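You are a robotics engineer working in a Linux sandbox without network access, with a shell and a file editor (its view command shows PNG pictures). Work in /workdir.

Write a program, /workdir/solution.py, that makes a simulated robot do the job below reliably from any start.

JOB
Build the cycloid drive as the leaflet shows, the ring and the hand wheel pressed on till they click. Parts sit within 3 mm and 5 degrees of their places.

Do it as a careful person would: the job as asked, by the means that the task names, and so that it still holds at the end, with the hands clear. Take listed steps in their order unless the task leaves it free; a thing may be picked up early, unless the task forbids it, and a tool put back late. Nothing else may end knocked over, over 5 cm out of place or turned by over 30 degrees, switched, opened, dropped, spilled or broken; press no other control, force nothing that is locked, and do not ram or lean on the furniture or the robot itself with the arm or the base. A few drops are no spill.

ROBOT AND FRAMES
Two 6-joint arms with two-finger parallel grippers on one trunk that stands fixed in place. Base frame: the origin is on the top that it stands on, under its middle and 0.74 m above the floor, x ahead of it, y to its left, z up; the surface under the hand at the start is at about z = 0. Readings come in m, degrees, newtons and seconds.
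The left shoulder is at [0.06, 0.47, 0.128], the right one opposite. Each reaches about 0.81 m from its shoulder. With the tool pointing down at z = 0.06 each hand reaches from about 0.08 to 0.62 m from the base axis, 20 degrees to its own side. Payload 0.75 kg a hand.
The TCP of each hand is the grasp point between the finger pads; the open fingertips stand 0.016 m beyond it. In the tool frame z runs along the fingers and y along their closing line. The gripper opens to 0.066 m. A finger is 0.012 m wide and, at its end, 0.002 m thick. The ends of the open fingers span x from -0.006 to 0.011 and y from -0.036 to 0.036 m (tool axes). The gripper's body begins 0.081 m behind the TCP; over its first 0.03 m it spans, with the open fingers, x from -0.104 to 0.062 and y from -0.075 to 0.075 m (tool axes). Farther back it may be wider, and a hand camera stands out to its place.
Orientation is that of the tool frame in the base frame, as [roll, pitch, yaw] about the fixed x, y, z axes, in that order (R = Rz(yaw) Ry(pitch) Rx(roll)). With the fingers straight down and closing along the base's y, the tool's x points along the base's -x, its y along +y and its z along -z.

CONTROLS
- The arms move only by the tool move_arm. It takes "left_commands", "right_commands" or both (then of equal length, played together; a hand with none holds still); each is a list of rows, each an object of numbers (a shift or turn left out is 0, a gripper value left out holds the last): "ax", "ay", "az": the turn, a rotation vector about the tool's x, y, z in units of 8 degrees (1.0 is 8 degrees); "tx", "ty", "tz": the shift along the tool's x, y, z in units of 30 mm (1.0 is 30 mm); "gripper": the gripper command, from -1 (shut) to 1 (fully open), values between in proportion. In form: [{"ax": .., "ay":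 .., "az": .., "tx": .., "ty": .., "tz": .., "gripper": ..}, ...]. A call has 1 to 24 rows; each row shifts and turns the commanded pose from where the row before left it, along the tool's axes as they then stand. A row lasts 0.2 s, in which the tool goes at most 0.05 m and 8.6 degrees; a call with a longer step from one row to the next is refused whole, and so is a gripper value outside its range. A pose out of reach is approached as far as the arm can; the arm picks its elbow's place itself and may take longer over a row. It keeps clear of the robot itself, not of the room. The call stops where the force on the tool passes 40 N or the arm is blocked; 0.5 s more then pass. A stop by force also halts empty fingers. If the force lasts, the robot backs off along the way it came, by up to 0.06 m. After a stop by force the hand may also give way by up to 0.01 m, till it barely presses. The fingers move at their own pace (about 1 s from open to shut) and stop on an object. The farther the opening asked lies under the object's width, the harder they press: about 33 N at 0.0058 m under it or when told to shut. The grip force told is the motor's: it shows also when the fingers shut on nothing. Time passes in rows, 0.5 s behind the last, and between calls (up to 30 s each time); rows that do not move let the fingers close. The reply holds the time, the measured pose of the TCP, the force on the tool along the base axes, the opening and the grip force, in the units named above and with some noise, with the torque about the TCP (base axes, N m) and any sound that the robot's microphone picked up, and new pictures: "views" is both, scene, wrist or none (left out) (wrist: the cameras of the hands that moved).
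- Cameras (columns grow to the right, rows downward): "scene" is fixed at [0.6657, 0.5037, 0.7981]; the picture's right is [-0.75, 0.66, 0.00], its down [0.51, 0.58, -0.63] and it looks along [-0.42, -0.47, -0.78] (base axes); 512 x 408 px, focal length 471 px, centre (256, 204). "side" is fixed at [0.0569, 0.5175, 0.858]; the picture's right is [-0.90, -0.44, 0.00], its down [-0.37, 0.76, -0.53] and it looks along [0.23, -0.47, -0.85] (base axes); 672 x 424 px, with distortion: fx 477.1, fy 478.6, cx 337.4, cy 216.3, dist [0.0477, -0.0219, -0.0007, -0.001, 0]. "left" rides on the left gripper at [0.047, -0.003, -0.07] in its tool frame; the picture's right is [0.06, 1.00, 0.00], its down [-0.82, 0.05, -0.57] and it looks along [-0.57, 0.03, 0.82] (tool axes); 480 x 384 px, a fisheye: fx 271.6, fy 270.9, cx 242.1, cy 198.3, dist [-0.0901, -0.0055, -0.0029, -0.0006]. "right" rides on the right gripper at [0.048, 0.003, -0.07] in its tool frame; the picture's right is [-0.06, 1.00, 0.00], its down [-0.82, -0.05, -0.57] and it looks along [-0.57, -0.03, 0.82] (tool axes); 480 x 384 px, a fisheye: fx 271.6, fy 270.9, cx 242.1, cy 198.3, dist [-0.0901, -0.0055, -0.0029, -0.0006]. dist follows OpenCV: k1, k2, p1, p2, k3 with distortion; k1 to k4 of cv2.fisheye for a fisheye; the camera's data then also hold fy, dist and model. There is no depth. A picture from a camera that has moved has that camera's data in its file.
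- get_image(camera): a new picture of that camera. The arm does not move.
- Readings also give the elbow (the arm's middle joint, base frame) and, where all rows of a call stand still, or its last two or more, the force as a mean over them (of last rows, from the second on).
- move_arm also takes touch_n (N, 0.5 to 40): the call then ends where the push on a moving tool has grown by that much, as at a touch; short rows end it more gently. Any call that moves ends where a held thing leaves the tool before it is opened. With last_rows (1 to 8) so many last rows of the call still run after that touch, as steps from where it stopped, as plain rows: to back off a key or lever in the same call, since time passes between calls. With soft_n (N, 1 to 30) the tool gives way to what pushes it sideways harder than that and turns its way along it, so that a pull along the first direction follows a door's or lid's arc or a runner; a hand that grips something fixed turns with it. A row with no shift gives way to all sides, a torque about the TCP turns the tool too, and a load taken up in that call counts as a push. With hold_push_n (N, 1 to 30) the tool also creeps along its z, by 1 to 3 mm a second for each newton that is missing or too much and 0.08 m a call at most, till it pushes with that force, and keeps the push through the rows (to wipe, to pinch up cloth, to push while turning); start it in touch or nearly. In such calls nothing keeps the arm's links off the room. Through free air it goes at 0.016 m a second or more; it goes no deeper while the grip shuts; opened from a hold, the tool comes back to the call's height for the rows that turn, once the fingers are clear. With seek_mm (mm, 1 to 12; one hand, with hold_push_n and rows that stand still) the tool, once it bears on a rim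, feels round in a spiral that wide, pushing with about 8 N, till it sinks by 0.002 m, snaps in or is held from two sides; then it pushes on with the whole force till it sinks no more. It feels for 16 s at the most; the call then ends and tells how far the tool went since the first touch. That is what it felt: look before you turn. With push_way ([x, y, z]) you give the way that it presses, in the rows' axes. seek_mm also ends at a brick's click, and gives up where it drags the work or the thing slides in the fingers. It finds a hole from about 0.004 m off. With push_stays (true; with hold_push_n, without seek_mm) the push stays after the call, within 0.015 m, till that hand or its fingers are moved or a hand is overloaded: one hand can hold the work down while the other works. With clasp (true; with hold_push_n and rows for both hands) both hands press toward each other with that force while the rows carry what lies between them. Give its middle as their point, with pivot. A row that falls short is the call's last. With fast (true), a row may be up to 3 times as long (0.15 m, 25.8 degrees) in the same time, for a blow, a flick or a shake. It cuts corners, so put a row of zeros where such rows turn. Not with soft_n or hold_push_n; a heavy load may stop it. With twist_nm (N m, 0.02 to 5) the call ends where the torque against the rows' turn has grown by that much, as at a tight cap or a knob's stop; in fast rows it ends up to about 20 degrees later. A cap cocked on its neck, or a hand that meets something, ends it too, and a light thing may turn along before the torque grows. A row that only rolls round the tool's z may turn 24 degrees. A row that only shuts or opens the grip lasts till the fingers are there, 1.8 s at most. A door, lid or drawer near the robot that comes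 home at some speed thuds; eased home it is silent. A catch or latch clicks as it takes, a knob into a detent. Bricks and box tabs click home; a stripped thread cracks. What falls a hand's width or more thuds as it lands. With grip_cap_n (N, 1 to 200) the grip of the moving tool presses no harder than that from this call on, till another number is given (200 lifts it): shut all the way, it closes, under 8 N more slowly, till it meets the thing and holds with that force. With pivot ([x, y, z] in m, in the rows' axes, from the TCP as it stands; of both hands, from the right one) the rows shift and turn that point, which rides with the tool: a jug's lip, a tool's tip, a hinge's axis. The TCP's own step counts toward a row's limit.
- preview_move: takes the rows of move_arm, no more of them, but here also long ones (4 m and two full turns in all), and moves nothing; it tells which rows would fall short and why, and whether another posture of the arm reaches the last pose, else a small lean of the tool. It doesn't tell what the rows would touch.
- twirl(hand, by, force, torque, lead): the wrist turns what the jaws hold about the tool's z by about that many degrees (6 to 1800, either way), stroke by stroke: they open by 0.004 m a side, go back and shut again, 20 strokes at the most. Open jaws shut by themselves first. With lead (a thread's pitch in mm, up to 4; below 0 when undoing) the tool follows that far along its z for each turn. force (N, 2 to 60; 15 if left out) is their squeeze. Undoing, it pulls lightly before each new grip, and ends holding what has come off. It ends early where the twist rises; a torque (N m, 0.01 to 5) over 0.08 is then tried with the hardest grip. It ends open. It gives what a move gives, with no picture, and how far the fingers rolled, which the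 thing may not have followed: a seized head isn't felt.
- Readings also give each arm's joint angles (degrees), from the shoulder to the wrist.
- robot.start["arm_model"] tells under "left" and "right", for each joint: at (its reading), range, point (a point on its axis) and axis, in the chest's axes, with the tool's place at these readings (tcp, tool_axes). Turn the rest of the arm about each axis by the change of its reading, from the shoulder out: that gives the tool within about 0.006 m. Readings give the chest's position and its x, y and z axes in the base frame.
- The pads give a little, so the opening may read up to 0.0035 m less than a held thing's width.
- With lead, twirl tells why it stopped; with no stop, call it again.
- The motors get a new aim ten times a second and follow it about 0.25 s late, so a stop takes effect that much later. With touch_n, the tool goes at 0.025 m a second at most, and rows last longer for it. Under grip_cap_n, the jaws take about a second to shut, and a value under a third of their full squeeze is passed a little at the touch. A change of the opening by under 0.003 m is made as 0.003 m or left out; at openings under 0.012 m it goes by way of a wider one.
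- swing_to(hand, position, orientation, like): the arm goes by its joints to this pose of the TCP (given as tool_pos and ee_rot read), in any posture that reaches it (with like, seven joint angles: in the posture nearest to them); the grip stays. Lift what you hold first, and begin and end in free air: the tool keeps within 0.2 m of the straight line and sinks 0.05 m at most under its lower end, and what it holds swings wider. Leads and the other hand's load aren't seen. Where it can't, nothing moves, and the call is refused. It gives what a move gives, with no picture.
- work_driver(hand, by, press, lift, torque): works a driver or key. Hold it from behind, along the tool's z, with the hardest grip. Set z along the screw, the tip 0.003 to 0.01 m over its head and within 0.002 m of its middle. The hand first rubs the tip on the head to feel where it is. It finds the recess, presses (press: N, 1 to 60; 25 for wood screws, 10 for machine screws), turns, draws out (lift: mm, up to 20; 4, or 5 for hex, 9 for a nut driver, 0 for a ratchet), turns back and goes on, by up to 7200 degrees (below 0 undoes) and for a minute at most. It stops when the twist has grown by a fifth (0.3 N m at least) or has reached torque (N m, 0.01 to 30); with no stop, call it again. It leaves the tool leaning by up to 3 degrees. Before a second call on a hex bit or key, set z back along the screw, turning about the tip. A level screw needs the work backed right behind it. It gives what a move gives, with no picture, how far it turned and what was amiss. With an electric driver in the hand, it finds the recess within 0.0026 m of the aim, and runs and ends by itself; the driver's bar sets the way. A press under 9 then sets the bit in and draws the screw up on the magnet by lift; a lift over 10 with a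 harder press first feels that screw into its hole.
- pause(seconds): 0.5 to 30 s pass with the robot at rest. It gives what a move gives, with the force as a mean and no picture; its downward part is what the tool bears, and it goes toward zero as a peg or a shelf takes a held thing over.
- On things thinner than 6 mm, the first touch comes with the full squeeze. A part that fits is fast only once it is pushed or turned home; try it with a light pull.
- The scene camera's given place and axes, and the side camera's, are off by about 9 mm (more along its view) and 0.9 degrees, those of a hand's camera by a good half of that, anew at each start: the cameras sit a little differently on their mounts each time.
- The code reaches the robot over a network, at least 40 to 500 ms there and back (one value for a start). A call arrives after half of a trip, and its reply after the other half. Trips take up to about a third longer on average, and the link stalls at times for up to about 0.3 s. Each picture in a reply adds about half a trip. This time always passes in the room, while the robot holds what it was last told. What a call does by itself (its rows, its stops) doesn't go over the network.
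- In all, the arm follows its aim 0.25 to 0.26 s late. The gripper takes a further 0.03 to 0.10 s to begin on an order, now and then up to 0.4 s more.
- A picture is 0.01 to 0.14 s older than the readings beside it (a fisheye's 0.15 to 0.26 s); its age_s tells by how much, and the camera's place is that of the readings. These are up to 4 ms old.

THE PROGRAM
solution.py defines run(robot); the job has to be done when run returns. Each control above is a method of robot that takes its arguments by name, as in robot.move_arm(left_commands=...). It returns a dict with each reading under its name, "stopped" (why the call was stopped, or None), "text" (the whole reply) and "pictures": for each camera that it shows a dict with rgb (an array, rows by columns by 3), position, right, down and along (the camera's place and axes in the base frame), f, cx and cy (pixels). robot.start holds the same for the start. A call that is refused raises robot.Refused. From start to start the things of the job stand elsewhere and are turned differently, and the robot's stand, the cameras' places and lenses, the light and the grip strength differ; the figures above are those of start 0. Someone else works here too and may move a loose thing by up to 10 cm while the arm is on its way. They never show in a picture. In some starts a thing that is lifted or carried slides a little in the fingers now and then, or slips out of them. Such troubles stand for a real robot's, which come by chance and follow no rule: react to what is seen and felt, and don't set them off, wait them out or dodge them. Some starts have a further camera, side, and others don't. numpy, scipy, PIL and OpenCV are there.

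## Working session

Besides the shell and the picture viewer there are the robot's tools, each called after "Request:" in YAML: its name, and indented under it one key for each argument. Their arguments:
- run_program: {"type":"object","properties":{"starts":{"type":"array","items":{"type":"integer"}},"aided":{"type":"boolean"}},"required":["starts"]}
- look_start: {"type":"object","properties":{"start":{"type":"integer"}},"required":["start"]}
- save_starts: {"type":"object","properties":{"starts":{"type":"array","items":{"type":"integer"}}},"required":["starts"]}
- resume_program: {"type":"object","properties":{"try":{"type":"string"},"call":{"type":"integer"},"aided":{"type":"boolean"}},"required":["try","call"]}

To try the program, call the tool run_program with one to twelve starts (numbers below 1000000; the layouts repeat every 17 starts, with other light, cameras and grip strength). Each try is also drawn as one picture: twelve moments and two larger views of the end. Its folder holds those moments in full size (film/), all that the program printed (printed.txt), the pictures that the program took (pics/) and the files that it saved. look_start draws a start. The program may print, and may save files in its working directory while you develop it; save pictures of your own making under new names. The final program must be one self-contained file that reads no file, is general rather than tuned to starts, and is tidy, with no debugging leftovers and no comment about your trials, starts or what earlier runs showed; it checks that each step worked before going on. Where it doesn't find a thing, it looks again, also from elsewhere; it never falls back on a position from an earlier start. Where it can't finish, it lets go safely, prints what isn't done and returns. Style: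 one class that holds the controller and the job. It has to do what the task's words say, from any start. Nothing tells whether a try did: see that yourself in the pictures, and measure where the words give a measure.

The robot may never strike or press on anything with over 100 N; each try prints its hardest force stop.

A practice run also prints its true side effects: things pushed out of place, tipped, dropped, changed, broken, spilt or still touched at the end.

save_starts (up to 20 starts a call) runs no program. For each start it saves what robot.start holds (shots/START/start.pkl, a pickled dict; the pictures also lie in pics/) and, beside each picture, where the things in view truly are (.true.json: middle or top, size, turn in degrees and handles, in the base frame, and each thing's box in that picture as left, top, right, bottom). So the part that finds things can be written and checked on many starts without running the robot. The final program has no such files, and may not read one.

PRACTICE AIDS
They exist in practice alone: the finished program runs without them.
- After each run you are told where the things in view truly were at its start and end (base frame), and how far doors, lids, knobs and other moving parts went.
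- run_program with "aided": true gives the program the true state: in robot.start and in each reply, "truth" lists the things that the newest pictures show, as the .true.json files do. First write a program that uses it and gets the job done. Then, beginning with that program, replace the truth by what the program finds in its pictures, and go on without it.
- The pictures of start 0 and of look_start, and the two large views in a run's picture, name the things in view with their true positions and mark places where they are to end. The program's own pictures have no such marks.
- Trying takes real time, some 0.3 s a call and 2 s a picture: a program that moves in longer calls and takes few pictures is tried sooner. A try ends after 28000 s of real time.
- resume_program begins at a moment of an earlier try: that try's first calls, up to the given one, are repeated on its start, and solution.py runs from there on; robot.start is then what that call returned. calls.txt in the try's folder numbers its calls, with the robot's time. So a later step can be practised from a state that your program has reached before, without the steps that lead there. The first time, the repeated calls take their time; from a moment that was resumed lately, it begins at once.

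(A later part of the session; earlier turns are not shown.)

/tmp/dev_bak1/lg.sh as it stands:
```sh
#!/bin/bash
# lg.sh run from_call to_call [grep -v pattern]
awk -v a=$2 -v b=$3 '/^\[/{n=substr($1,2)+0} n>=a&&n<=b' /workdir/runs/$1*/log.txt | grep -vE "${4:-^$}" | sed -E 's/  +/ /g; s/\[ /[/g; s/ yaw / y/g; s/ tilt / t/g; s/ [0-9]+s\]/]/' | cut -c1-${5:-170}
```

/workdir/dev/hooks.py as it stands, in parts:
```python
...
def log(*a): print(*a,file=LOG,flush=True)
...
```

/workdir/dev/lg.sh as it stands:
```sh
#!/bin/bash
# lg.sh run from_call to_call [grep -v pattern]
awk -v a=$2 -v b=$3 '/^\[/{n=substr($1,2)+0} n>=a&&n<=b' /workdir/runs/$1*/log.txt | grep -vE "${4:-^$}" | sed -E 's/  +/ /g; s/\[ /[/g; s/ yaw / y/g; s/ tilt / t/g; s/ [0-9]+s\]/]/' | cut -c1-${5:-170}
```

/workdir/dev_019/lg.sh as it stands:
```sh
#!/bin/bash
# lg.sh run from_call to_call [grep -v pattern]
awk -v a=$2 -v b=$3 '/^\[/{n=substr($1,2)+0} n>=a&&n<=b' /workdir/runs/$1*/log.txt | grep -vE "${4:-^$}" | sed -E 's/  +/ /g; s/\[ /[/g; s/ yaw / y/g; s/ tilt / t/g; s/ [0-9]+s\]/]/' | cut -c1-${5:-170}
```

Request:
run_program:
  starts: [135,136,138,140,141,143,134,144]
  aided: true

```text
start 135: the program ran to its end; ended at 2739 s after 1425 calls; force stops 0; side effects: none; picture: runs/023_start135/film.png
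truly, at the start (base frame, m): drive base middle [0.37, 0.055, 0.018], turned -106.0 degrees; roller middle [0.366, 0.159, 0.009], turned 151.0 degrees; roller middle [0.244, -0.001, 0.009], turned -116.0 degrees; roller middle [0.159, 0.292, 0.009], turned 69.0 degrees; roller middle [0.295, 0.225, 0.009], turned -98.0 degrees; roller middle [0.254, 0.316, 0.009], turned 132.0 degrees; roller middle [0.134, 0.22, 0.009], turned 30.0 degrees; roller middle [0.101, 0.075, 0.009], turned -103.0 degrees; eccentric cam middle [0.289, -0.128, 0.021], turned 29.0 degrees; cam bearing middle [0.258, 0.153, 0.005], turned -14.0 degrees; lobed disc middle [0.387, -0.105, 0.014], turned -67.0 degrees; output flange middle [0.246, -0.265, 0.014], turned -2.0 degrees; pin ring middle [0.396, 0.261, 0.012], turned -94.0 degrees; hand wheel middle [0.209, -0.194, 0.009], turned 130.0 degrees; disc rest middle [0.387, -0.105, 0.005], turned -67.0 degrees; leaflet middle [0.586, 0.045, 0.133], turned -92.0 degrees
truly, at the end (base frame, m): drive base middle [0.367, 0.047, 0.018], turned -107.0 degrees; roller middle [0.393, 0.01, 0.019], turned 177.0 degrees; roller middle [0.398, 0.081, 0.019], turned -50.0 degrees; roller middle [0.413, 0.044, 0.019], turned -64.0 degrees; roller middle [0.361, 0.092, 0.019], turned -52.0 degrees; roller middle [0.328, 0.07, 0.019], turned 102.0 degrees; roller middle [0.325, 0.031, 0.019], turned 40.0 degrees; roller middle [0.354, 0.004, 0.019], turned -45.0 degrees; eccentric cam middle [0.366, 0.044, 0.031], turned -118.0 degrees; cam bearing middle [0.366, 0.044, 0.015], turned -7.0 degrees; lobed disc middle [0.366, 0.044, 0.015], turned -47.0 degrees; output flange middle [0.361, 0.05, 0.025], turned -108.0 degrees; pin ring middle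 [0.367, 0.047, 0.031], turned -107.0 degrees; hand wheel middle [0.367, 0.047, 0.049], turned -17.0 degrees; ring rest middle [0.395, 0.261, 0.005], turned -94.0 degrees; sample spool middle [0.14, 0.805, 0.026], turned 0.0 degrees
Trying again, as the right arm was stopped: stopped in row 5 (right hand): the held thing left the tool; the commanded pose is now the measured one.
Trying again, as the base is not where it was.
Trying again, as the base is not in sight.
The drive is built.
calls 1425 t 2738.5 real 3055 cpu 116

start 136: the program ran to its end; ended at 1981 s after 1167 calls; force stops 0; side effects: none; picture: runs/023_start136/film.png
truly, at the start (base frame, m): drive base middle [0.311, -0.031, 0.018], turned -90.0 degrees; roller middle [0.201, 0.416, 0.009], turned -153.0 degrees; roller middle [0.407, -0.006, 0.009], turned -19.0 degrees; roller middle [0.372, 0.067, 0.009], turned 159.0 degrees; roller middle [0.167, 0.177, 0.009], turned 124.0 degrees; roller middle [0.516, 0.262, 0.009], turned 80.0 degrees; roller middle [0.3, 0.369, 0.009], turned 10.0 degrees; roller middle [0.266, 0.173, 0.009], turned 79.0 degrees; eccentric cam middle [0.195, -0.019, 0.021], turned -109.0 degrees; cam bearing middle [0.435, -0.204, 0.005], turned 92.0 degrees; lobed disc middle [0.307, -0.164, 0.014], turned -91.0 degrees; output flange middle [0.289, -0.262, 0.014], turned -60.0 degrees; pin ring middle [0.391, 0.237, 0.012], turned -89.0 degrees; hand wheel middle [0.169, -0.104, 0.009], turned -59.0 degrees; ring rest middle [0.391, 0.237, 0.005], turned -89.0 degrees; disc rest middle [0.307, -0.164, 0.005], turned -91.0 degrees
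truly, at the end (base frame, m): drive base middle [0.31, -0.03, 0.018], turned -91.0 degrees; roller middle [0.275, -0.058, 0.019], turned 30.0 degrees; roller middle [0.355, -0.021, 0.019], turned -11.0 degrees; roller middle [0.345, -0.059, 0.019], turned 172.0 degrees; roller middle [0.267, -0.019, 0.019], turned 111.0 degrees; roller middle [0.31, -0.076, 0.019], turned 45.0 degrees; roller middle [0.292, 0.011, 0.019], turned 70.0 degrees; eccentric cam middle [0.31, -0.034, 0.031], turned -102.0 degrees; cam bearing middle [0.31, -0.034, 0.015], turned 120.0 degrees; lobed disc middle [0.31, -0.034, 0.015], turned -91.0 degrees; output flange middle [0.304, -0.03, 0.025], turned -92.0 degrees; pin ring middle [0.31, -0.03, 0.031], turned -91.0 degrees; hand wheel middle [0.31, -0.03, 0.049], turned -92.0 degrees; ring rest middle [0.391, 0.237, 0.005], turned -89.0 degrees; disc rest middle [0.307, -0.164, 0.005], turned -91.0 degrees
Trying again, as the roller is not at its seat.
The drive is built.
calls 1167 t 1981.2 real 2375 cpu 87

start 138: the program ran to its end; ended at 2005 s after 1220 calls; force stops 0; side effects: none; picture: runs/023_start138/film.png
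truly, at the start (base frame, m): drive base middle [0.378, -0.01, 0.018], turned -36.0 degrees; roller middle [0.181, -0.08, 0.009], turned -13.0 degrees; roller middle [0.235, -0.103, 0.009], turned -65.0 degrees; roller middle [0.219, 0.2, 0.009], turned 37.0 degrees; roller middle [0.468, 0.3, 0.009], turned 107.0 degrees; roller middle [0.168, -0.119, 0.009], turned -37.0 degrees; roller middle [0.103, 0.001, 0.009], turned 142.0 degrees; roller middle [0.175, 0.131, 0.009], turned 127.0 degrees; eccentric cam middle [0.225, -0.021, 0.021], turned -43.0 degrees; cam bearing middle [0.341, -0.289, 0.005], turned 69.0 degrees; lobed disc middle [0.359, -0.167, 0.014], turned -59.0 degrees; output flange middle [0.244, -0.305, 0.014], turned -85.0 degrees; pin ring middle [0.338, 0.172, 0.012], turned -71.0 degrees; hand wheel middle [0.428, -0.384, 0.009], turned -154.0 degrees; ring rest middle [0.338, 0.172, 0.005], turned -71.0 degrees; disc rest middle [0.359, -0.167, 0.005], turned -59.0 degrees
truly, at the end (base frame, m): drive base middle [0.326, 0.028, 0.018], turned -39.0 degrees; roller middle [0.361, 0.0, 0.019], turned 99.0 degrees; roller middle [0.326, -0.017, 0.019], turned -68.0 degrees; roller middle [0.282, 0.038, 0.019], turned 38.0 degrees; roller middle [0.346, 0.069, 0.019], turned 14.0 degrees; roller middle [0.307, 0.069, 0.019], turned -35.0 degrees; roller middle [0.37, 0.038, 0.019], turned -136.0 degrees; roller middle [0.291, 0.0, 0.019], turned 136.0 degrees; eccentric cam middle [0.329, 0.025, 0.031], turned -50.0 degrees; cam bearing middle [0.329, 0.025, 0.015], turned 102.0 degrees; lobed disc middle [0.329, 0.026, 0.015], turned -39.0 degrees; output flange middle [0.333, 0.027, 0.025], turned 80.0 degrees; pin ring middle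 [0.326, 0.028, 0.031], turned -39.0 degrees; hand wheel middle [0.326, 0.028, 0.049], turned 141.0 degrees; sample spool middle [0.14, 0.705, 0.026], turned 0.0 degrees; ring rest middle [0.338, 0.172, 0.005], turned -71.0 degrees
Trying again, as the flange is not at its seat.
The drive is built.
calls 1220 t 2004.8 real 2454 cpu 99

start 140: the program ran to its end; ended at 1915 s after 1157 calls; force stops 0; side effects: none; picture: runs/023_start140/film.png
truly, at the start (base frame, m): drive base middle [0.305, -0.044, 0.018], turned -92.0 degrees; roller middle [0.147, 0.016, 0.009], turned 165.0 degrees; roller middle [0.4, 0.064, 0.009], turned -36.0 degrees; roller middle [0.184, 0.208, 0.009], turned 169.0 degrees; roller middle [0.435, 0.261, 0.009], turned -14.0 degrees; roller middle [0.154, -0.097, 0.009], turned 79.0 degrees; roller middle [0.118, 0.232, 0.009], turned -105.0 degrees; roller middle [0.002, 0.207, 0.009], turned 141.0 degrees; eccentric cam middle [0.19, -0.047, 0.021], turned -172.0 degrees; cam bearing middle [0.266, -0.383, 0.005], turned 34.0 degrees; lobed disc middle [0.341, -0.18, 0.014], turned -111.0 degrees; output flange middle [0.12, -0.205, 0.014], turned -114.0 degrees; pin ring middle [0.273, 0.147, 0.012], turned -90.0 degrees; hand wheel middle [0.298, -0.29, 0.009], turned -55.0 degrees; ring rest middle [0.273, 0.147, 0.005], turned -90.0 degrees; disc rest middle [0.341, -0.18, 0.005], turned -111.0 degrees
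truly, at the end (base frame, m): drive base middle [0.305, -0.044, 0.018], turned -92.0 degrees; roller middle [0.261, -0.032, 0.019], turned 73.0 degrees; roller middle [0.303, -0.089, 0.019], turned -74.0 degrees; roller middle [0.326, -0.004, 0.019], turned -180.0 degrees; roller middle [0.268, -0.071, 0.019], turned -36.0 degrees; roller middle [0.339, -0.073, 0.019], turned 100.0 degrees; roller middle [0.349, -0.035, 0.019], turned -16.0 degrees; roller middle [0.287, -0.002, 0.019], turned 179.0 degrees; eccentric cam middle [0.304, -0.048, 0.031], turned -96.0 degrees; cam bearing middle [0.304, -0.048, 0.015], turned 72.0 degrees; lobed disc middle [0.305, -0.047, 0.015], turned -91.0 degrees; output flange middle [0.298, -0.044, 0.025], turned -91.0 degrees; pin ring middle [0.305, -0.044, 0.031], turned -41.0 degrees; hand wheel middle [0.305, -0.044, 0.049], turned -49.0 degrees; disc rest middle [0.341, -0.181, 0.005], turned -111.0 degrees; ring rest middle [0.273, 0.148, 0.005], turned -90.0 degrees
The drive is built.
calls 1157 t 1915.4 real 2492 cpu 83

start 141: the program ran to its end; ended at 1777 s after 1111 calls; force stops 0; side effects: none; picture: runs/023_start141/film.png
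truly, at the start (base frame, m): drive base middle [0.223, 0.058, 0.018], turned 86.0 degrees; roller middle [0.329, 0.066, 0.009], turned 170.0 degrees; roller middle [0.16, 0.206, 0.009], turned -66.0 degrees; roller middle [0.058, 0.06, 0.009], turned -34.0 degrees; roller middle [0.205, 0.231, 0.009], turned -78.0 degrees; roller middle [0.1, 0.025, 0.009], turned -68.0 degrees; roller middle [0.367, 0.098, 0.009], turned 84.0 degrees; roller middle [0.215, -0.043, 0.009], turned 95.0 degrees; eccentric cam middle [0.022, -0.104, 0.021], turned 168.0 degrees; cam bearing middle [0.359, -0.206, 0.005], turned 79.0 degrees; lobed disc middle [0.31, -0.092, 0.014], turned -122.0 degrees; output flange middle [0.142, -0.084, 0.014], turned 127.0 degrees; pin ring middle [0.316, 0.203, 0.012], turned -94.0 degrees; hand wheel middle [0.217, -0.178, 0.009], turned -102.0 degrees; disc rest middle [0.31, -0.092, 0.005], turned -122.0 degrees; ring rest middle [0.316, 0.203, 0.005], turned -94.0 degrees
truly, at the end (base frame, m): drive base middle [0.223, 0.059, 0.018], turned 87.0 degrees; roller middle [0.266, 0.046, 0.019], turned 159.0 degrees; roller middle [0.189, 0.089, 0.019], turned -69.0 degrees; roller middle [0.24, 0.017, 0.019], turned -12.0 degrees; roller middle [0.225, 0.104, 0.019], turned -84.0 degrees; roller middle [0.201, 0.019, 0.019], turned -59.0 degrees; roller middle [0.259, 0.085, 0.019], turned 71.0 degrees; roller middle [0.178, 0.051, 0.019], turned 89.0 degrees; eccentric cam middle [0.223, 0.063, 0.031], turned 78.0 degrees; cam bearing middle [0.223, 0.062, 0.015], turned 107.0 degrees; lobed disc middle [0.223, 0.062, 0.015], turned -33.0 degrees; output flange middle [0.229, 0.059, 0.025], turned 87.0 degrees; pin ring middle [0.223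, 0.059, 0.031], turned -119.0 degrees; hand wheel middle [0.223, 0.059, 0.049], turned -137.0 degrees; ring rest middle [0.316, 0.203, 0.005], turned -94.0 degrees; sample spool middle [0.09, 0.755, 0.026], turned 0.0 degrees
The drive is built.
calls 1111 t 1776.7 real 2255 cpu 81

start 143: the program ran to its end; ended at 2205 s after 1331 calls; force stops 0; side effects: none; picture: runs/023_start143/film.png
truly, at the start (base frame, m): drive base middle [0.291, 0.091, 0.018], turned -77.0 degrees; roller middle [0.324, 0.378, 0.009], turned -138.0 degrees; roller middle [0.271, 0.211, 0.009], turned 27.0 degrees; roller middle [0.411, 0.034, 0.009], turned -37.0 degrees; roller middle [0.114, 0.024, 0.009], turned -24.0 degrees; roller middle [0.405, 0.142, 0.009], turned 4.0 degrees; roller middle [0.135, 0.108, 0.009], turned 100.0 degrees; roller middle [0.231, 0.211, 0.009], turned -5.0 degrees; eccentric cam middle [0.209, -0.281, 0.021], turned 95.0 degrees; cam bearing middle [0.341, -0.29, 0.005], turned -145.0 degrees; lobed disc middle [0.198, -0.075, 0.014], turned -101.0 degrees; output flange middle [0.164, -0.177, 0.014], turned 80.0 degrees; pin ring middle [0.416, 0.251, 0.012], turned -89.0 degrees; hand wheel middle [0.363, -0.186, 0.009], turned 126.0 degrees; ring rest middle [0.416, 0.251, 0.005], turned -89.0 degrees; disc rest middle [0.198, -0.075, 0.005], turned -101.0 degrees
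truly, at the end (base frame, m): drive base middle [0.293, 0.09, 0.018], turned -76.0 degrees; roller middle [0.334, 0.072, 0.019], turned -177.0 degrees; roller middle [0.302, 0.135, 0.019], turned 22.0 degrees; roller middle [0.284, 0.04, 0.019], turned -152.0 degrees; roller middle [0.333, 0.111, 0.019], turned 10.0 degrees; roller middle [0.304, 0.046, 0.019], turned -15.0 degrees; roller middle [0.264, 0.125, 0.019], turned 129.0 degrees; roller middle [0.248, 0.089, 0.019], turned -13.0 degrees; eccentric cam middle [0.293, 0.087, 0.031], turned -75.0 degrees; cam bearing middle [0.294, 0.087, 0.015], turned 24.0 degrees; lobed disc middle [0.294, 0.087, 0.015], turned -137.0 degrees; output flange middle [0.164, -0.177, 0.014], turned 80.0 degrees; pin ring middle [0.416, 0.251, 0.012], turned -89.0 degrees; hand wheel middle [0.363, -0.186, 0.009], turned 126.0 degrees; ring rest middle [0.416, 0.251, 0.005], turned -89.0 degrees; sample spool middle [0.14, 0.805, 0.026], turned 0.0 degrees
Trying again, as the base is not where it was.
Trying again, as the base is not in sight.
Trying again, as the base is not in sight.
Trying again, as the base is not in sight.
Trying again, as the base is not in sight.
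Trying again, as the base is not in sight.
Trying again, as the base is not in sight.
Trying again, as the base is not in sight.
Trying again, as the base is not in sight.
Not done: disc, flange, ring, wheel.
calls 1331 t 2205.2 real 2272 cpu 107

start 134: the program ran to its end; ended at 1854 s after 1173 calls; force stops 0; side effects: none; picture: runs/023_start134/film.png
truly, at the start (base frame, m): drive base middle [0.398, -0.072, 0.018], turned 91.0 degrees; roller middle [0.175, 0.071, 0.009], turned -87.0 degrees; roller middle [0.073, 0.152, 0.009], turned 145.0 degrees; roller middle [0.265, -0.012, 0.009], turned -162.0 degrees; roller middle [0.257, 0.048, 0.009], turned 51.0 degrees; roller middle [0.356, -0.165, 0.009], turned -141.0 degrees; roller middle [0.061, 0.284, 0.009], turned -179.0 degrees; roller middle [0.288, 0.245, 0.009], turned 108.0 degrees; eccentric cam middle [0.37, -0.231, 0.021], turned 58.0 degrees; cam bearing middle [0.5, -0.23, 0.005], turned -36.0 degrees; lobed disc middle [0.271, -0.253, 0.014], turned -126.0 degrees; output flange middle [0.194, -0.36, 0.014], turned -113.0 degrees; pin ring middle [0.375, 0.085, 0.012], turned -117.0 degrees; hand wheel middle [0.244, -0.072, 0.009], turned -10.0 degrees; ring rest middle [0.375, 0.085, 0.005], turned -117.0 degrees; disc rest middle [0.271, -0.253, 0.005], turned -126.0 degrees
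truly, at the end (base frame, m): drive base middle [0.398, -0.072, 0.018], turned 91.0 degrees; roller middle [0.362, -0.044, 0.019], turned -120.0 degrees; roller middle [0.433, -0.043, 0.019], turned -112.0 degrees; roller middle [0.354, -0.082, 0.019], turned -178.0 degrees; roller middle [0.418, -0.112, 0.019], turned 22.0 degrees; roller middle [0.379, -0.113, 0.019], turned -126.0 degrees; roller middle [0.397, -0.026, 0.019], turned 62.0 degrees; eccentric cam middle [0.397, -0.068, 0.031], turned 97.0 degrees; cam bearing middle [0.398, -0.068, 0.015], turned -15.0 degrees; lobed disc middle [0.398, -0.068, 0.015], turned 150.0 degrees; output flange middle [0.395, -0.078, 0.025], turned -28.0 degrees; pin ring middle [0.398, -0.072, 0.031], turned -115.0 degrees; hand wheel middle [0.398, -0.072, 0.049], turned -95.0 degrees; disc rest middle [0.271, -0.253, 0.005], turned -126.0 degrees; sample spool middle [0.14, 0.705, 0.026], turned 0.0 degrees; spool cradle middle [0.14, 0.705, -0.042], turned 0.0 degrees
The drive is built.
calls 1173 t 1853.9 real 2204 cpu 81

start 144: the program ran to its end; ended at 2409 s after 1293 calls; force stops 0; side effects: none; picture: runs/023_start144/film.png
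truly, at the start (base frame, m): drive base middle [0.201, 0.106, 0.018], turned 176.0 degrees; roller middle [0.156, 0.003, 0.009], turned -52.0 degrees; roller middle [0.307, 0.162, 0.009], turned -140.0 degrees; roller middle [0.344, 0.039, 0.009], turned 45.0 degrees; roller middle [0.144, 0.286, 0.009], turned 105.0 degrees; roller middle [0.261, -0.009, 0.009], turned -177.0 degrees; roller middle [0.061, 0.05, 0.009], turned -55.0 degrees; roller middle [0.188, 0.344, 0.009], turned 5.0 degrees; eccentric cam middle [0.183, -0.252, 0.021], turned -59.0 degrees; cam bearing middle [0.338, -0.028, 0.005], turned 113.0 degrees; lobed disc middle [0.256, -0.16, 0.014], turned -90.0 degrees; output flange middle [0.026, -0.109, 0.014], turned -126.0 degrees; pin ring middle [0.27, 0.251, 0.012], turned -80.0 degrees; hand wheel middle [0.172, -0.126, 0.009], turned 84.0 degrees; leaflet middle [0.49, -0.016, 0.133], turned -90.0 degrees; disc rest middle [0.256, -0.16, 0.005], turned -90.0 degrees
truly, at the end (base frame, m): drive base middle [0.139, 0.158, 0.018], turned 176.0 degrees; roller middle [0.094, 0.161, 0.019], turned -55.0 degrees; roller middle [0.146, 0.113, 0.019], turned -164.0 degrees; roller middle [0.108, 0.124, 0.019], turned 12.0 degrees; roller middle [0.152, 0.201, 0.019], turned 102.0 degrees; roller middle [0.178, 0.135, 0.019], turned 179.0 degrees; roller middle [0.181, 0.174, 0.019], turned -18.0 degrees; roller middle [0.113, 0.195, 0.019], turned -29.0 degrees; eccentric cam middle [0.136, 0.159, 0.031], turned 153.0 degrees; cam bearing middle [0.135, 0.159, 0.015], turned 89.0 degrees; lobed disc middle [0.251, -0.159, 0.014], turned -84.0 degrees; output flange middle [0.026, -0.109, 0.014], turned -126.0 degrees; pin ring middle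 [0.27, 0.251, 0.012], turned -80.0 degrees; hand wheel middle [0.172, -0.126, 0.009], turned 84.0 degrees; ring rest middle [0.27, 0.251, 0.005], turned -80.0 degrees; disc rest middle [0.252, -0.157, 0.005], turned -88.0 degrees
Trying again, as the disc is not held as it should be.
Trying again, as the disc is not held as it should be.
Trying again, as the disc is not held as it should be.
Trying again, as the disc is not held as it should be.
Trying again, as the right arm was stopped: stopped in row 4 (right hand): the held thing left the tool; the commanded pose is now the measured one.
Trying again, as the right arm was stopped: stopped in row 4 (right hand): the held thing left the tool; the commanded pose is now the measured one.
Trying again, as the disc is not held as it should be.
Trying again, as the disc is not held as it should be.
Not done: disc, flange, ring, wheel.
calls 1293 t 2409.0 real 2286 cpu 165
```

```bash
cd /workdir; cat > dev/t9.py <<'EOF'
import re,glob,sys,numpy as np,collections
P=[]
for f in glob.glob(f'runs/{sys.argv[1]}*/log.txt'):
    for l in open(f):
        if ' PECK ' in l:
            p=eval(l.split(' PECK ')[1]); p['run']=f[14:17]; p['ok']=p['hs'][-1]<-2; p['first']=p['hs'][0]<-2
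            y=[re.findall(r'yaw (-?[\d.]+)',p[k]) for k in('c0','c1')]; p['dc']=(float(y[1][0])-float(y[0][0])+180)%360-180 if all(y) else 0; P.append(p)
print(len(P))
for kind in ('roller','cam','bearing','disc','flange','ring','wheel',None):
    Q=[p for p in P if kind in(None,p['kind'])]
    print('%-8s'%kind,' | '.join('r%+.1f %2d/%2d/%2d'%(r,sum(p['first'] for p in q),sum(p['ok'] for p in q),len(q)) for r in(-1.5,-1,-.5,0,.5) for q in [[p for p in Q if p['r']==r]]),'||',' | '.join('t%+.1f %d/%d'%(t,sum(p['ok'] for p in q),len(q)) for t in(-.5,0,.5) for q in [[p for p in Q if p['t']==t]]))
for arm in('left','right'):
    Q=[p for p in P if p['arm']==arm]; print(arm,' | '.join('r%+.1f %.2f'%(r,np.mean([p['ok'] for p in Q if p['r']==r])) for r in(-1.5,-1,-.5,0,.5)),' | '.join('t%+.1f %.2f'%(t,np.mean([p['ok'] for p in Q if p['t']==t])) for t in(-.5,0,.5)))
for kind in('flange','wheel'):
    for name,f in(('first',lambda p:p['first']),('second',lambda p:p['ok'] and not p['first']),('fail',lambda p:not p['ok'])):
        d=[p['dc'] for p in P if p['kind']==kind and f(p)]; print(kind,name,len(d),'cam rms %.1f'%np.sqrt(np.mean(np.square(d))),'mean %.1f'%np.mean(d))
for run in sorted({p['run'] for p in P}):
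    Q=[p for p in P if p['run']==run and p['kind']=='wheel']
    if Q: print(run,Q[0]['arm'],Q[0]['lean'],' '.join('%s(%.1f,%.1f)%s%+d'%('F' if p['first'] else 'S' if p['ok'] else 'x',p['r'],p['t'],'s%d'%p['swing'] if p['swing']>2 else '',p['dc']) for p in Q))
EOF
python3 dev/t9.py 023
```

```text
434
roller   r-1.5 17/17/17 | r-1.0 19/20/20 | r-0.5 27/29/29 | r+0.0 18/22/22 | r+0.5 16/20/24 || t-0.5 26/27 | t+0.0 73/75 | t+0.5 9/10
cam      r-1.5  8/ 8/ 8 | r-1.0  7/ 7/ 8 | r-0.5 10/11/11 | r+0.0  8/10/13 | r+0.5  2/ 3/ 8 || t-0.5 3/5 | t+0.0 21/27 | t+0.5 15/16
bearing  r-1.5  9/12/12 | r-1.0  7/ 9/10 | r-0.5  6/ 7/ 9 | r+0.0  7/ 9/11 | r+0.5  0/ 2/ 6 || t-0.5 9/12 | t+0.0 26/30 | t+0.5 4/6
disc     r-1.5 12/15/15 | r-1.0 16/17/18 | r-0.5 16/16/18 | r+0.0  8/ 8/13 | r+0.5 10/12/18 || t-0.5 12/14 | t+0.0 47/55 | t+0.5 9/13
flange   r-1.5 10/11/11 | r-1.0  4/ 4/ 4 | r-0.5  5/ 5/ 6 | r+0.0  7/ 7/ 7 | r+0.5  7/ 7/ 8 || t-0.5 9/10 | t+0.0 18/18 | t+0.5 7/8
ring     r-1.5  8/ 8/ 8 | r-1.0  4/ 4/ 4 | r-0.5  8/ 9/10 | r+0.0  5/ 5/ 7 | r+0.5  2/ 2/ 7 || t-0.5 3/6 | t+0.0 20/23 | t+0.5 5/7
wheel    r-1.5  9/ 9/10 | r-1.0 10/14/16 | r-0.5 10/11/15 | r+0.0  7/ 8/ 9 | r+0.5  9/ 9/22 || t-0.5 9/14 | t+0.0 30/39 | t+0.5 12/19
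None     r-1.5 73/80/81 | r-1.0 67/75/80 | r-0.5 82/88/98 | r+0.0 60/69/82 | r+0.5 46/55/93 || t-0.5 71/88 | t+0.0 235/267 | t+0.5 61/79
left r-1.5 1.00 | r-1.0 1.00 | r-0.5 0.94 | r+0.0 0.88 | r+0.5 0.62 t-0.5 0.79 | t+0.0 0.93 | t+0.5 0.82
right r-1.5 0.98 | r-1.0 0.89 | r-0.5 0.85 | r+0.0 0.82 | r+0.5 0.57 t-0.5 0.81 | t+0.0 0.83 | t+0.5 0.75
flange first 33 cam rms 0.7 mean -0.2
flange second 1 cam rms 3.0 mean -3.0
flange fail 2 cam rms 0.7 mean 0.5
wheel first 45 cam rms 0.9 mean -0.4
wheel second 6 cam rms 2.2 mean -1.3
wheel fail 21 cam rms 0.8 mean 0.3
134 right 1 x(0.5,0.0)+0 S(-0.5,0.5)+1 F(-0.5,0.5)+0 F(0.0,0.5)+0 F(-0.5,0.0)+1 F(-1.0,0.0)-1 F(-1.0,0.5)+1 F(-0.5,-0.5)+2 F(-0.5,0.0)+0 F(0.5,0.0)+0 F(-1.0,-0.5)+1 x(-1.0,0.5)+0
135 right 18 x(0.5,-0.5)+0 x(-1.0,0.5)s2+2 S(-1.0,0.5)-4 F(0.0,0.0)-1 x(0.5,0.0)+0 x(0.5,0.0)+0 F(-1.5,0.5)-2 x(0.5,0.5)+1 F(0.5,0.0)-2 F(0.5,-0.5)+0 F(0.5,0.0)+0 F(-1.5,0.0)-1
136 right 0 F(0.0,0.5)+0 F(-1.5,0.0)-1 F(-1.5,0.0)+0 F(-1.0,0.0)-1 F(-1.0,0.0)-1 x(0.5,0.5)+1 F(-1.0,0.0)-1 F(0.0,-0.5)-1 F(0.5,0.0)+0 F(-0.5,0.0)+0 x(0.5,0.5)+0 F(0.5,-0.5)-1
138 right 6 x(0.5,-0.5)+0 x(0.5,0.0)+0 x(0.0,0.0)+0 F(-1.5,0.0)-1 F(-0.5,0.0)+0 x(0.5,0.5)+1 F(-0.5,-0.5)+0 F(-1.5,0.0)-2 F(-1.5,0.0)+0 F(-1.0,0.0)-1 F(-0.5,0.0)+0 S(-1.0,0.0)s8+0
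140 right 2 F(-1.0,0.0)+0 F(0.5,-0.5)+0 F(0.0,0.0)+0 F(0.5,0.5)+0 S(-1.0,0.5)-3 F(-1.0,-0.5)-1 x(0.5,-0.5)+1 S(-1.0,0.5)-2 F(0.0,0.0)s4-1 x(-0.5,0.0)+0 x(-0.5,0.0)+2 S(0.0,0.0)+0
141 right 8 F(-0.5,0.0)-1 x(-1.5,-0.5)-1 x(0.5,0.0)+0 F(-1.5,-0.5)+0 F(-1.0,0.5)-1 x(-0.5,0.5)+0 F(-1.5,0.0)-2 x(-0.5,-0.5)+0 F(0.5,0.0)+0 x(0.5,0.0)+0 F(-0.5,0.5)-1 F(0.0,0.0)+0
```

```bash
cd /workdir; for r in 022_start143 023_start143 023_start135; do echo == $r; n=$(grep -m1 "TROUBLE the base is not where" runs/$r/log.txt | sed -E 's/\[([0-9]+).*/\1/'); dev/lg.sh $r $((n-14)) $((n+100)) 'settle' 175 | head -24; done
```

```text
== 022_start143
[530] fit#144 acc disc v116 0.86/475 d [-0.05 -0.2 0.71 0.01 0.09 -0. ] [179.6 39. 0.7] y-10.8 t0.1 TRUE [174. 38. 0.] y110.0 t0
[532] lower hand push 5: [0.51 -0.07 -5.42] F [0.1, -0.2, -0.8] 
[535] fit#145 acc disc v117 0.82/444 d [-0.4 -0.51 0.73 -0.02 0.09 0.11] [179.1 38.6 0.7] y-10.7 t0.1 TRUE [173. 38. 0.] y110.0 t0
[537] fit#146 held disc v118 0.85/428 d [1.25 -0.01 0.06 -0.13 -0.14 0.39] [178.4 37.5 0.8] y-130.3 t0.2 TRUE [172. 37. 0.] y110.0 t0
[538] picked True 0.0433
[541] fit#147 held disc v119 0.88/429 d [0.05 -0.04 -0.03 0.05 -0.07 -0.01] [298.4 83.8 62.3] y-137.6 t0.3 TRUE [292. 83. 61.] y103.0 t0
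[541] fit#148 acc base v119 0.62/170 d [0.4 -2.18 0.33 -0.05 -0.13 0.23] [295.4 88. 0.3] y-77.2 t0.1 TRUE [291. 88. 0.] y-77.0 t0
[543] fit#149 held disc v120 0.83/429 d [0.04 0.01 0.18 -0.03 -0.09 0.1 ] [295.9 85. 31.1] y-137.0 t0.7 TRUE [289. 84. 30.] y103.0 t0
[543] fit#150 acc base v120 0.49/216 d [-0.08 0.27 0.91 0.08 -0.01 0.13] [295.8 88.2 0.9] y-77.1 t0.1 TRUE [291. 88. 0.] y-77.0 t0
[543] TROUBLE the base is not where it was in ['add_part', 'insert', 'thread', '<lambda>']
[545] SETDOWN disc
[546] fit#151 held disc v121 0.88/429 d [-0.06 0. -0.22 0.07 0.13 -0.08] [296.4 85.3 81.2] y-137.0 t0.4 TRUE [289. 85. 80.] y103.0 t0
[551] lower disc push 4: [1.67 0.12 0.96] F [-2.1, -0.1, 2.4] 
 TEXT 556 taken
[556] SET [160.5 38.4 0. ] y-137.1 t0.0 TRUE [154. 38. 0.] y103.0 t0
[557] CHECKPOINT
[601] fit#152 acc base v133 0.36/289 d [1.76 3.2 -0.07 0.06 0.13 8.36] [9.7 37.1 -0.1] y87.9 t0.1 TRUE [291. 88. 0.] y-77.0 t0
[601] fit#153 acc base v125 0.40/110 d [1.31 -2.43 0.04 -0.04 0.1 -2.08] [-79. 489.2 0. ] y132.6 t0.1 TRUE [291. 88. 0.] y-77.0 t0
[601] fit#154 acc base v132 0.34/121 d [2.55 -1.45 0.13 0. 0.11 -4.35] [104.6 -429. 0.1] y-0.3 t0.1 TRUE [291. 88. 0.] y-77.0 t0
[601] fit#155 acc base v124 0.20/211 d [-0.39 -0.56 0.4 0.1 0.16 0.69] [-13.4 -34.1 0.4] y68.6 t0.2 TRUE [291. 88. 0.] y-77.0 t0
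[601] TROUBLE the base is not in sight in ['find_base']
[604] CHECKPOINT
== 023_start143
[923] fit#232 acc base v159 0.77/239 d [-0.28 -0.15 -0.15 -0.16 0.1 0.01] [299.9 90.6 -0.2] y-76.2 t0.2 TRUE [293. 90. 0.] y-76.0 t0
[933] fit#233 acc base v160 0.72/271 d [0.04 -0.16 -0.22 0.16 0.22 0.02] [299.7 90.5 -0.2] y-76.1 t0.3 TRUE [293. 90. 0.] y-76.0 t0
[936] fit#234 acc base v161 0.52/266 d [0.02 -0.24 -0.12 -0.05 0.2 -0.08] [299.5 90.5 -0.1] y-76.2 t0.2 TRUE [293. 90. 0.] y-76.0 t0
[936] TROUBLE the base is not where it was in ['finish', 'finish', 'true_cam', 'cam_turn']
[939] CHECKPOINT
[983] fit#235 acc base v173 0.38/289 d [0.57 3.64 -0.04 -0.01 0.07 11.11] [9.9 40.1 -0. ] y88.8 t0.1 TRUE [293. 90. 0.] y-76.0 t0
[983] fit#236 acc base v165 0.37/112 d [0. 6.09 1.12 -0.11 0.07 -5.43] [-80.7 485.6 1.1] y37.5 t0.1 TRUE [293. 90. 0.] y-76.0 t0
[983] fit#237 acc base v172 0.33/112 d [0.27 -0.77 0.12 -0.01 0.04 -1.19] [92. -440.1 0.1] y134.6 t0.0 TRUE [293. 90. 0.] y-76.0 t0
[983] fit#238 acc base v164 0.18/214 d [1.4 2.72 -0.04 -0.08 0.05 1.52] [-12.7 -34.5 -0. ] y163.4 t0.1 TRUE [293. 90. 0.] y-76.0 t0
[983] TROUBLE the base is not in sight in ['find_base']
[986] CHECKPOINT
[1032] fit#239 acc base v188 0.32/284 d [-2.35 -1.01 -0.28 -0.04 -0.05 -2.12] [-18.8 17.8 -0.3] y-89.9 t0.1 TRUE [293. 90. 0.] y-76.0 t0
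[1032] fit#240 acc base v189 0.32/245 d [-0.04 0.67 0.2 -0.09 0.04 0.27] [-148.5 -254.4 0.2] y-90.4 t0.1 TRUE [293. 90. 0.] y-76.0 t0
[1032] fit#241 acc base v179 0.35/144 d [-1.38 0.14 0.25 -0.05 -0.12 -1.19] [87.7 434.7 0.3] y-45.4 t0.1 TRUE [293. 90. 0.] y-76.0 t0
[1032] fit#242 acc base v186 0.21/175 d [-4.97 -2.32 0.42 0.13 -0.05 -3.21] [3.7 38.7 0.4] y-91.0 t0.1 TRUE [293. 90. 0.] y-76.0 t0
[1032] TROUBLE the base is not in sight in ['find_base']
[1035] CHECKPOINT
== 023_start135
[771] PECK {'kind': 'disc', 'leeway': 0.0005, 'arm': 'right', 'n': 3, 'r': -1.5, 't': 0.0, 'e0': [-4.65, -0.22, 0.7], 'e1': [-2.35, 0.53, -14.6], 'hs': [-14.6], 'swing': 0.8, 
[785] fit#192 held disc v160 0.87/418 d [0.18 0.37 0.25 2.26 -1.77 -0.01] [372.8 41. 39.5] y12.7 t3.8 TRUE [365. 45. 35.] y-47.0 t4
[785] fit#193 acc base v160 0.53/168 d [1.86 0.88 0.21 -0.22 0.05 -0.22] [374.9 45.7 0.2] y-107.2 t0.2 TRUE [367. 48. 0.] y-107.0 t0
[785] TROUBLE the base is not where it was in ['add_part', 'insert', 'thread', '<lambda>']
[787] SETDOWN disc
[788] fit#194 held disc v161 0.89/418 d [0.03 0.03 -0.15 0.09 -0.19 0.01] [367.2 31.7 81.4] y12.4 t4.0 TRUE [360. 36. 77.] y-47.0 t4
[793] lower disc push 4: [3.27 0.02 0.38] F [-0.6, 0.7, 3.4] 
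 TEXT 798 taken
[798] SET [221.1 3.1 0. ] y12.4 t0.0 TRUE [217. 10. 0.] y-47.0 t0
[799] CHECKPOINT
[845] fit#195 acc base v173 0.46/298 d [-0.47 0.18 1.78 -0.25 0.02 -1.11] [-156.7 -305.3 1.8] y-90.8 t0.3 TRUE [367. 48. 0.] y-107.0 t0
[845] fit#196 acc base v166 0.33/289 d [-0.95 -2.45 0.49 -0.17 0.13 -0.99] [34.8 -65.4 0.5] y28.3 t0.2 TRUE [367. 48. 0.] y-107.0 t0
[845] fit#197 acc base v175 0.34/255 d [-1.4 -1.35 0.05 -0.06 -0.07 -1.48] [-156.1 -250.8 0.1] y178.8 t0.1 TRUE [367. 48. 0.] y-107.0 t0
[845] fit#198 acc base v165 0.40/114 d [0.27 -0.65 0.21 0.07 -0.06 -2.04] [101.9 443.1 0.2] y-45.3 t0.1 TRUE [367. 48. 0.] y-107.0 t0
[845] TROUBLE the base is not in sight in ['find_base']
[848] CHECKPOINT
```

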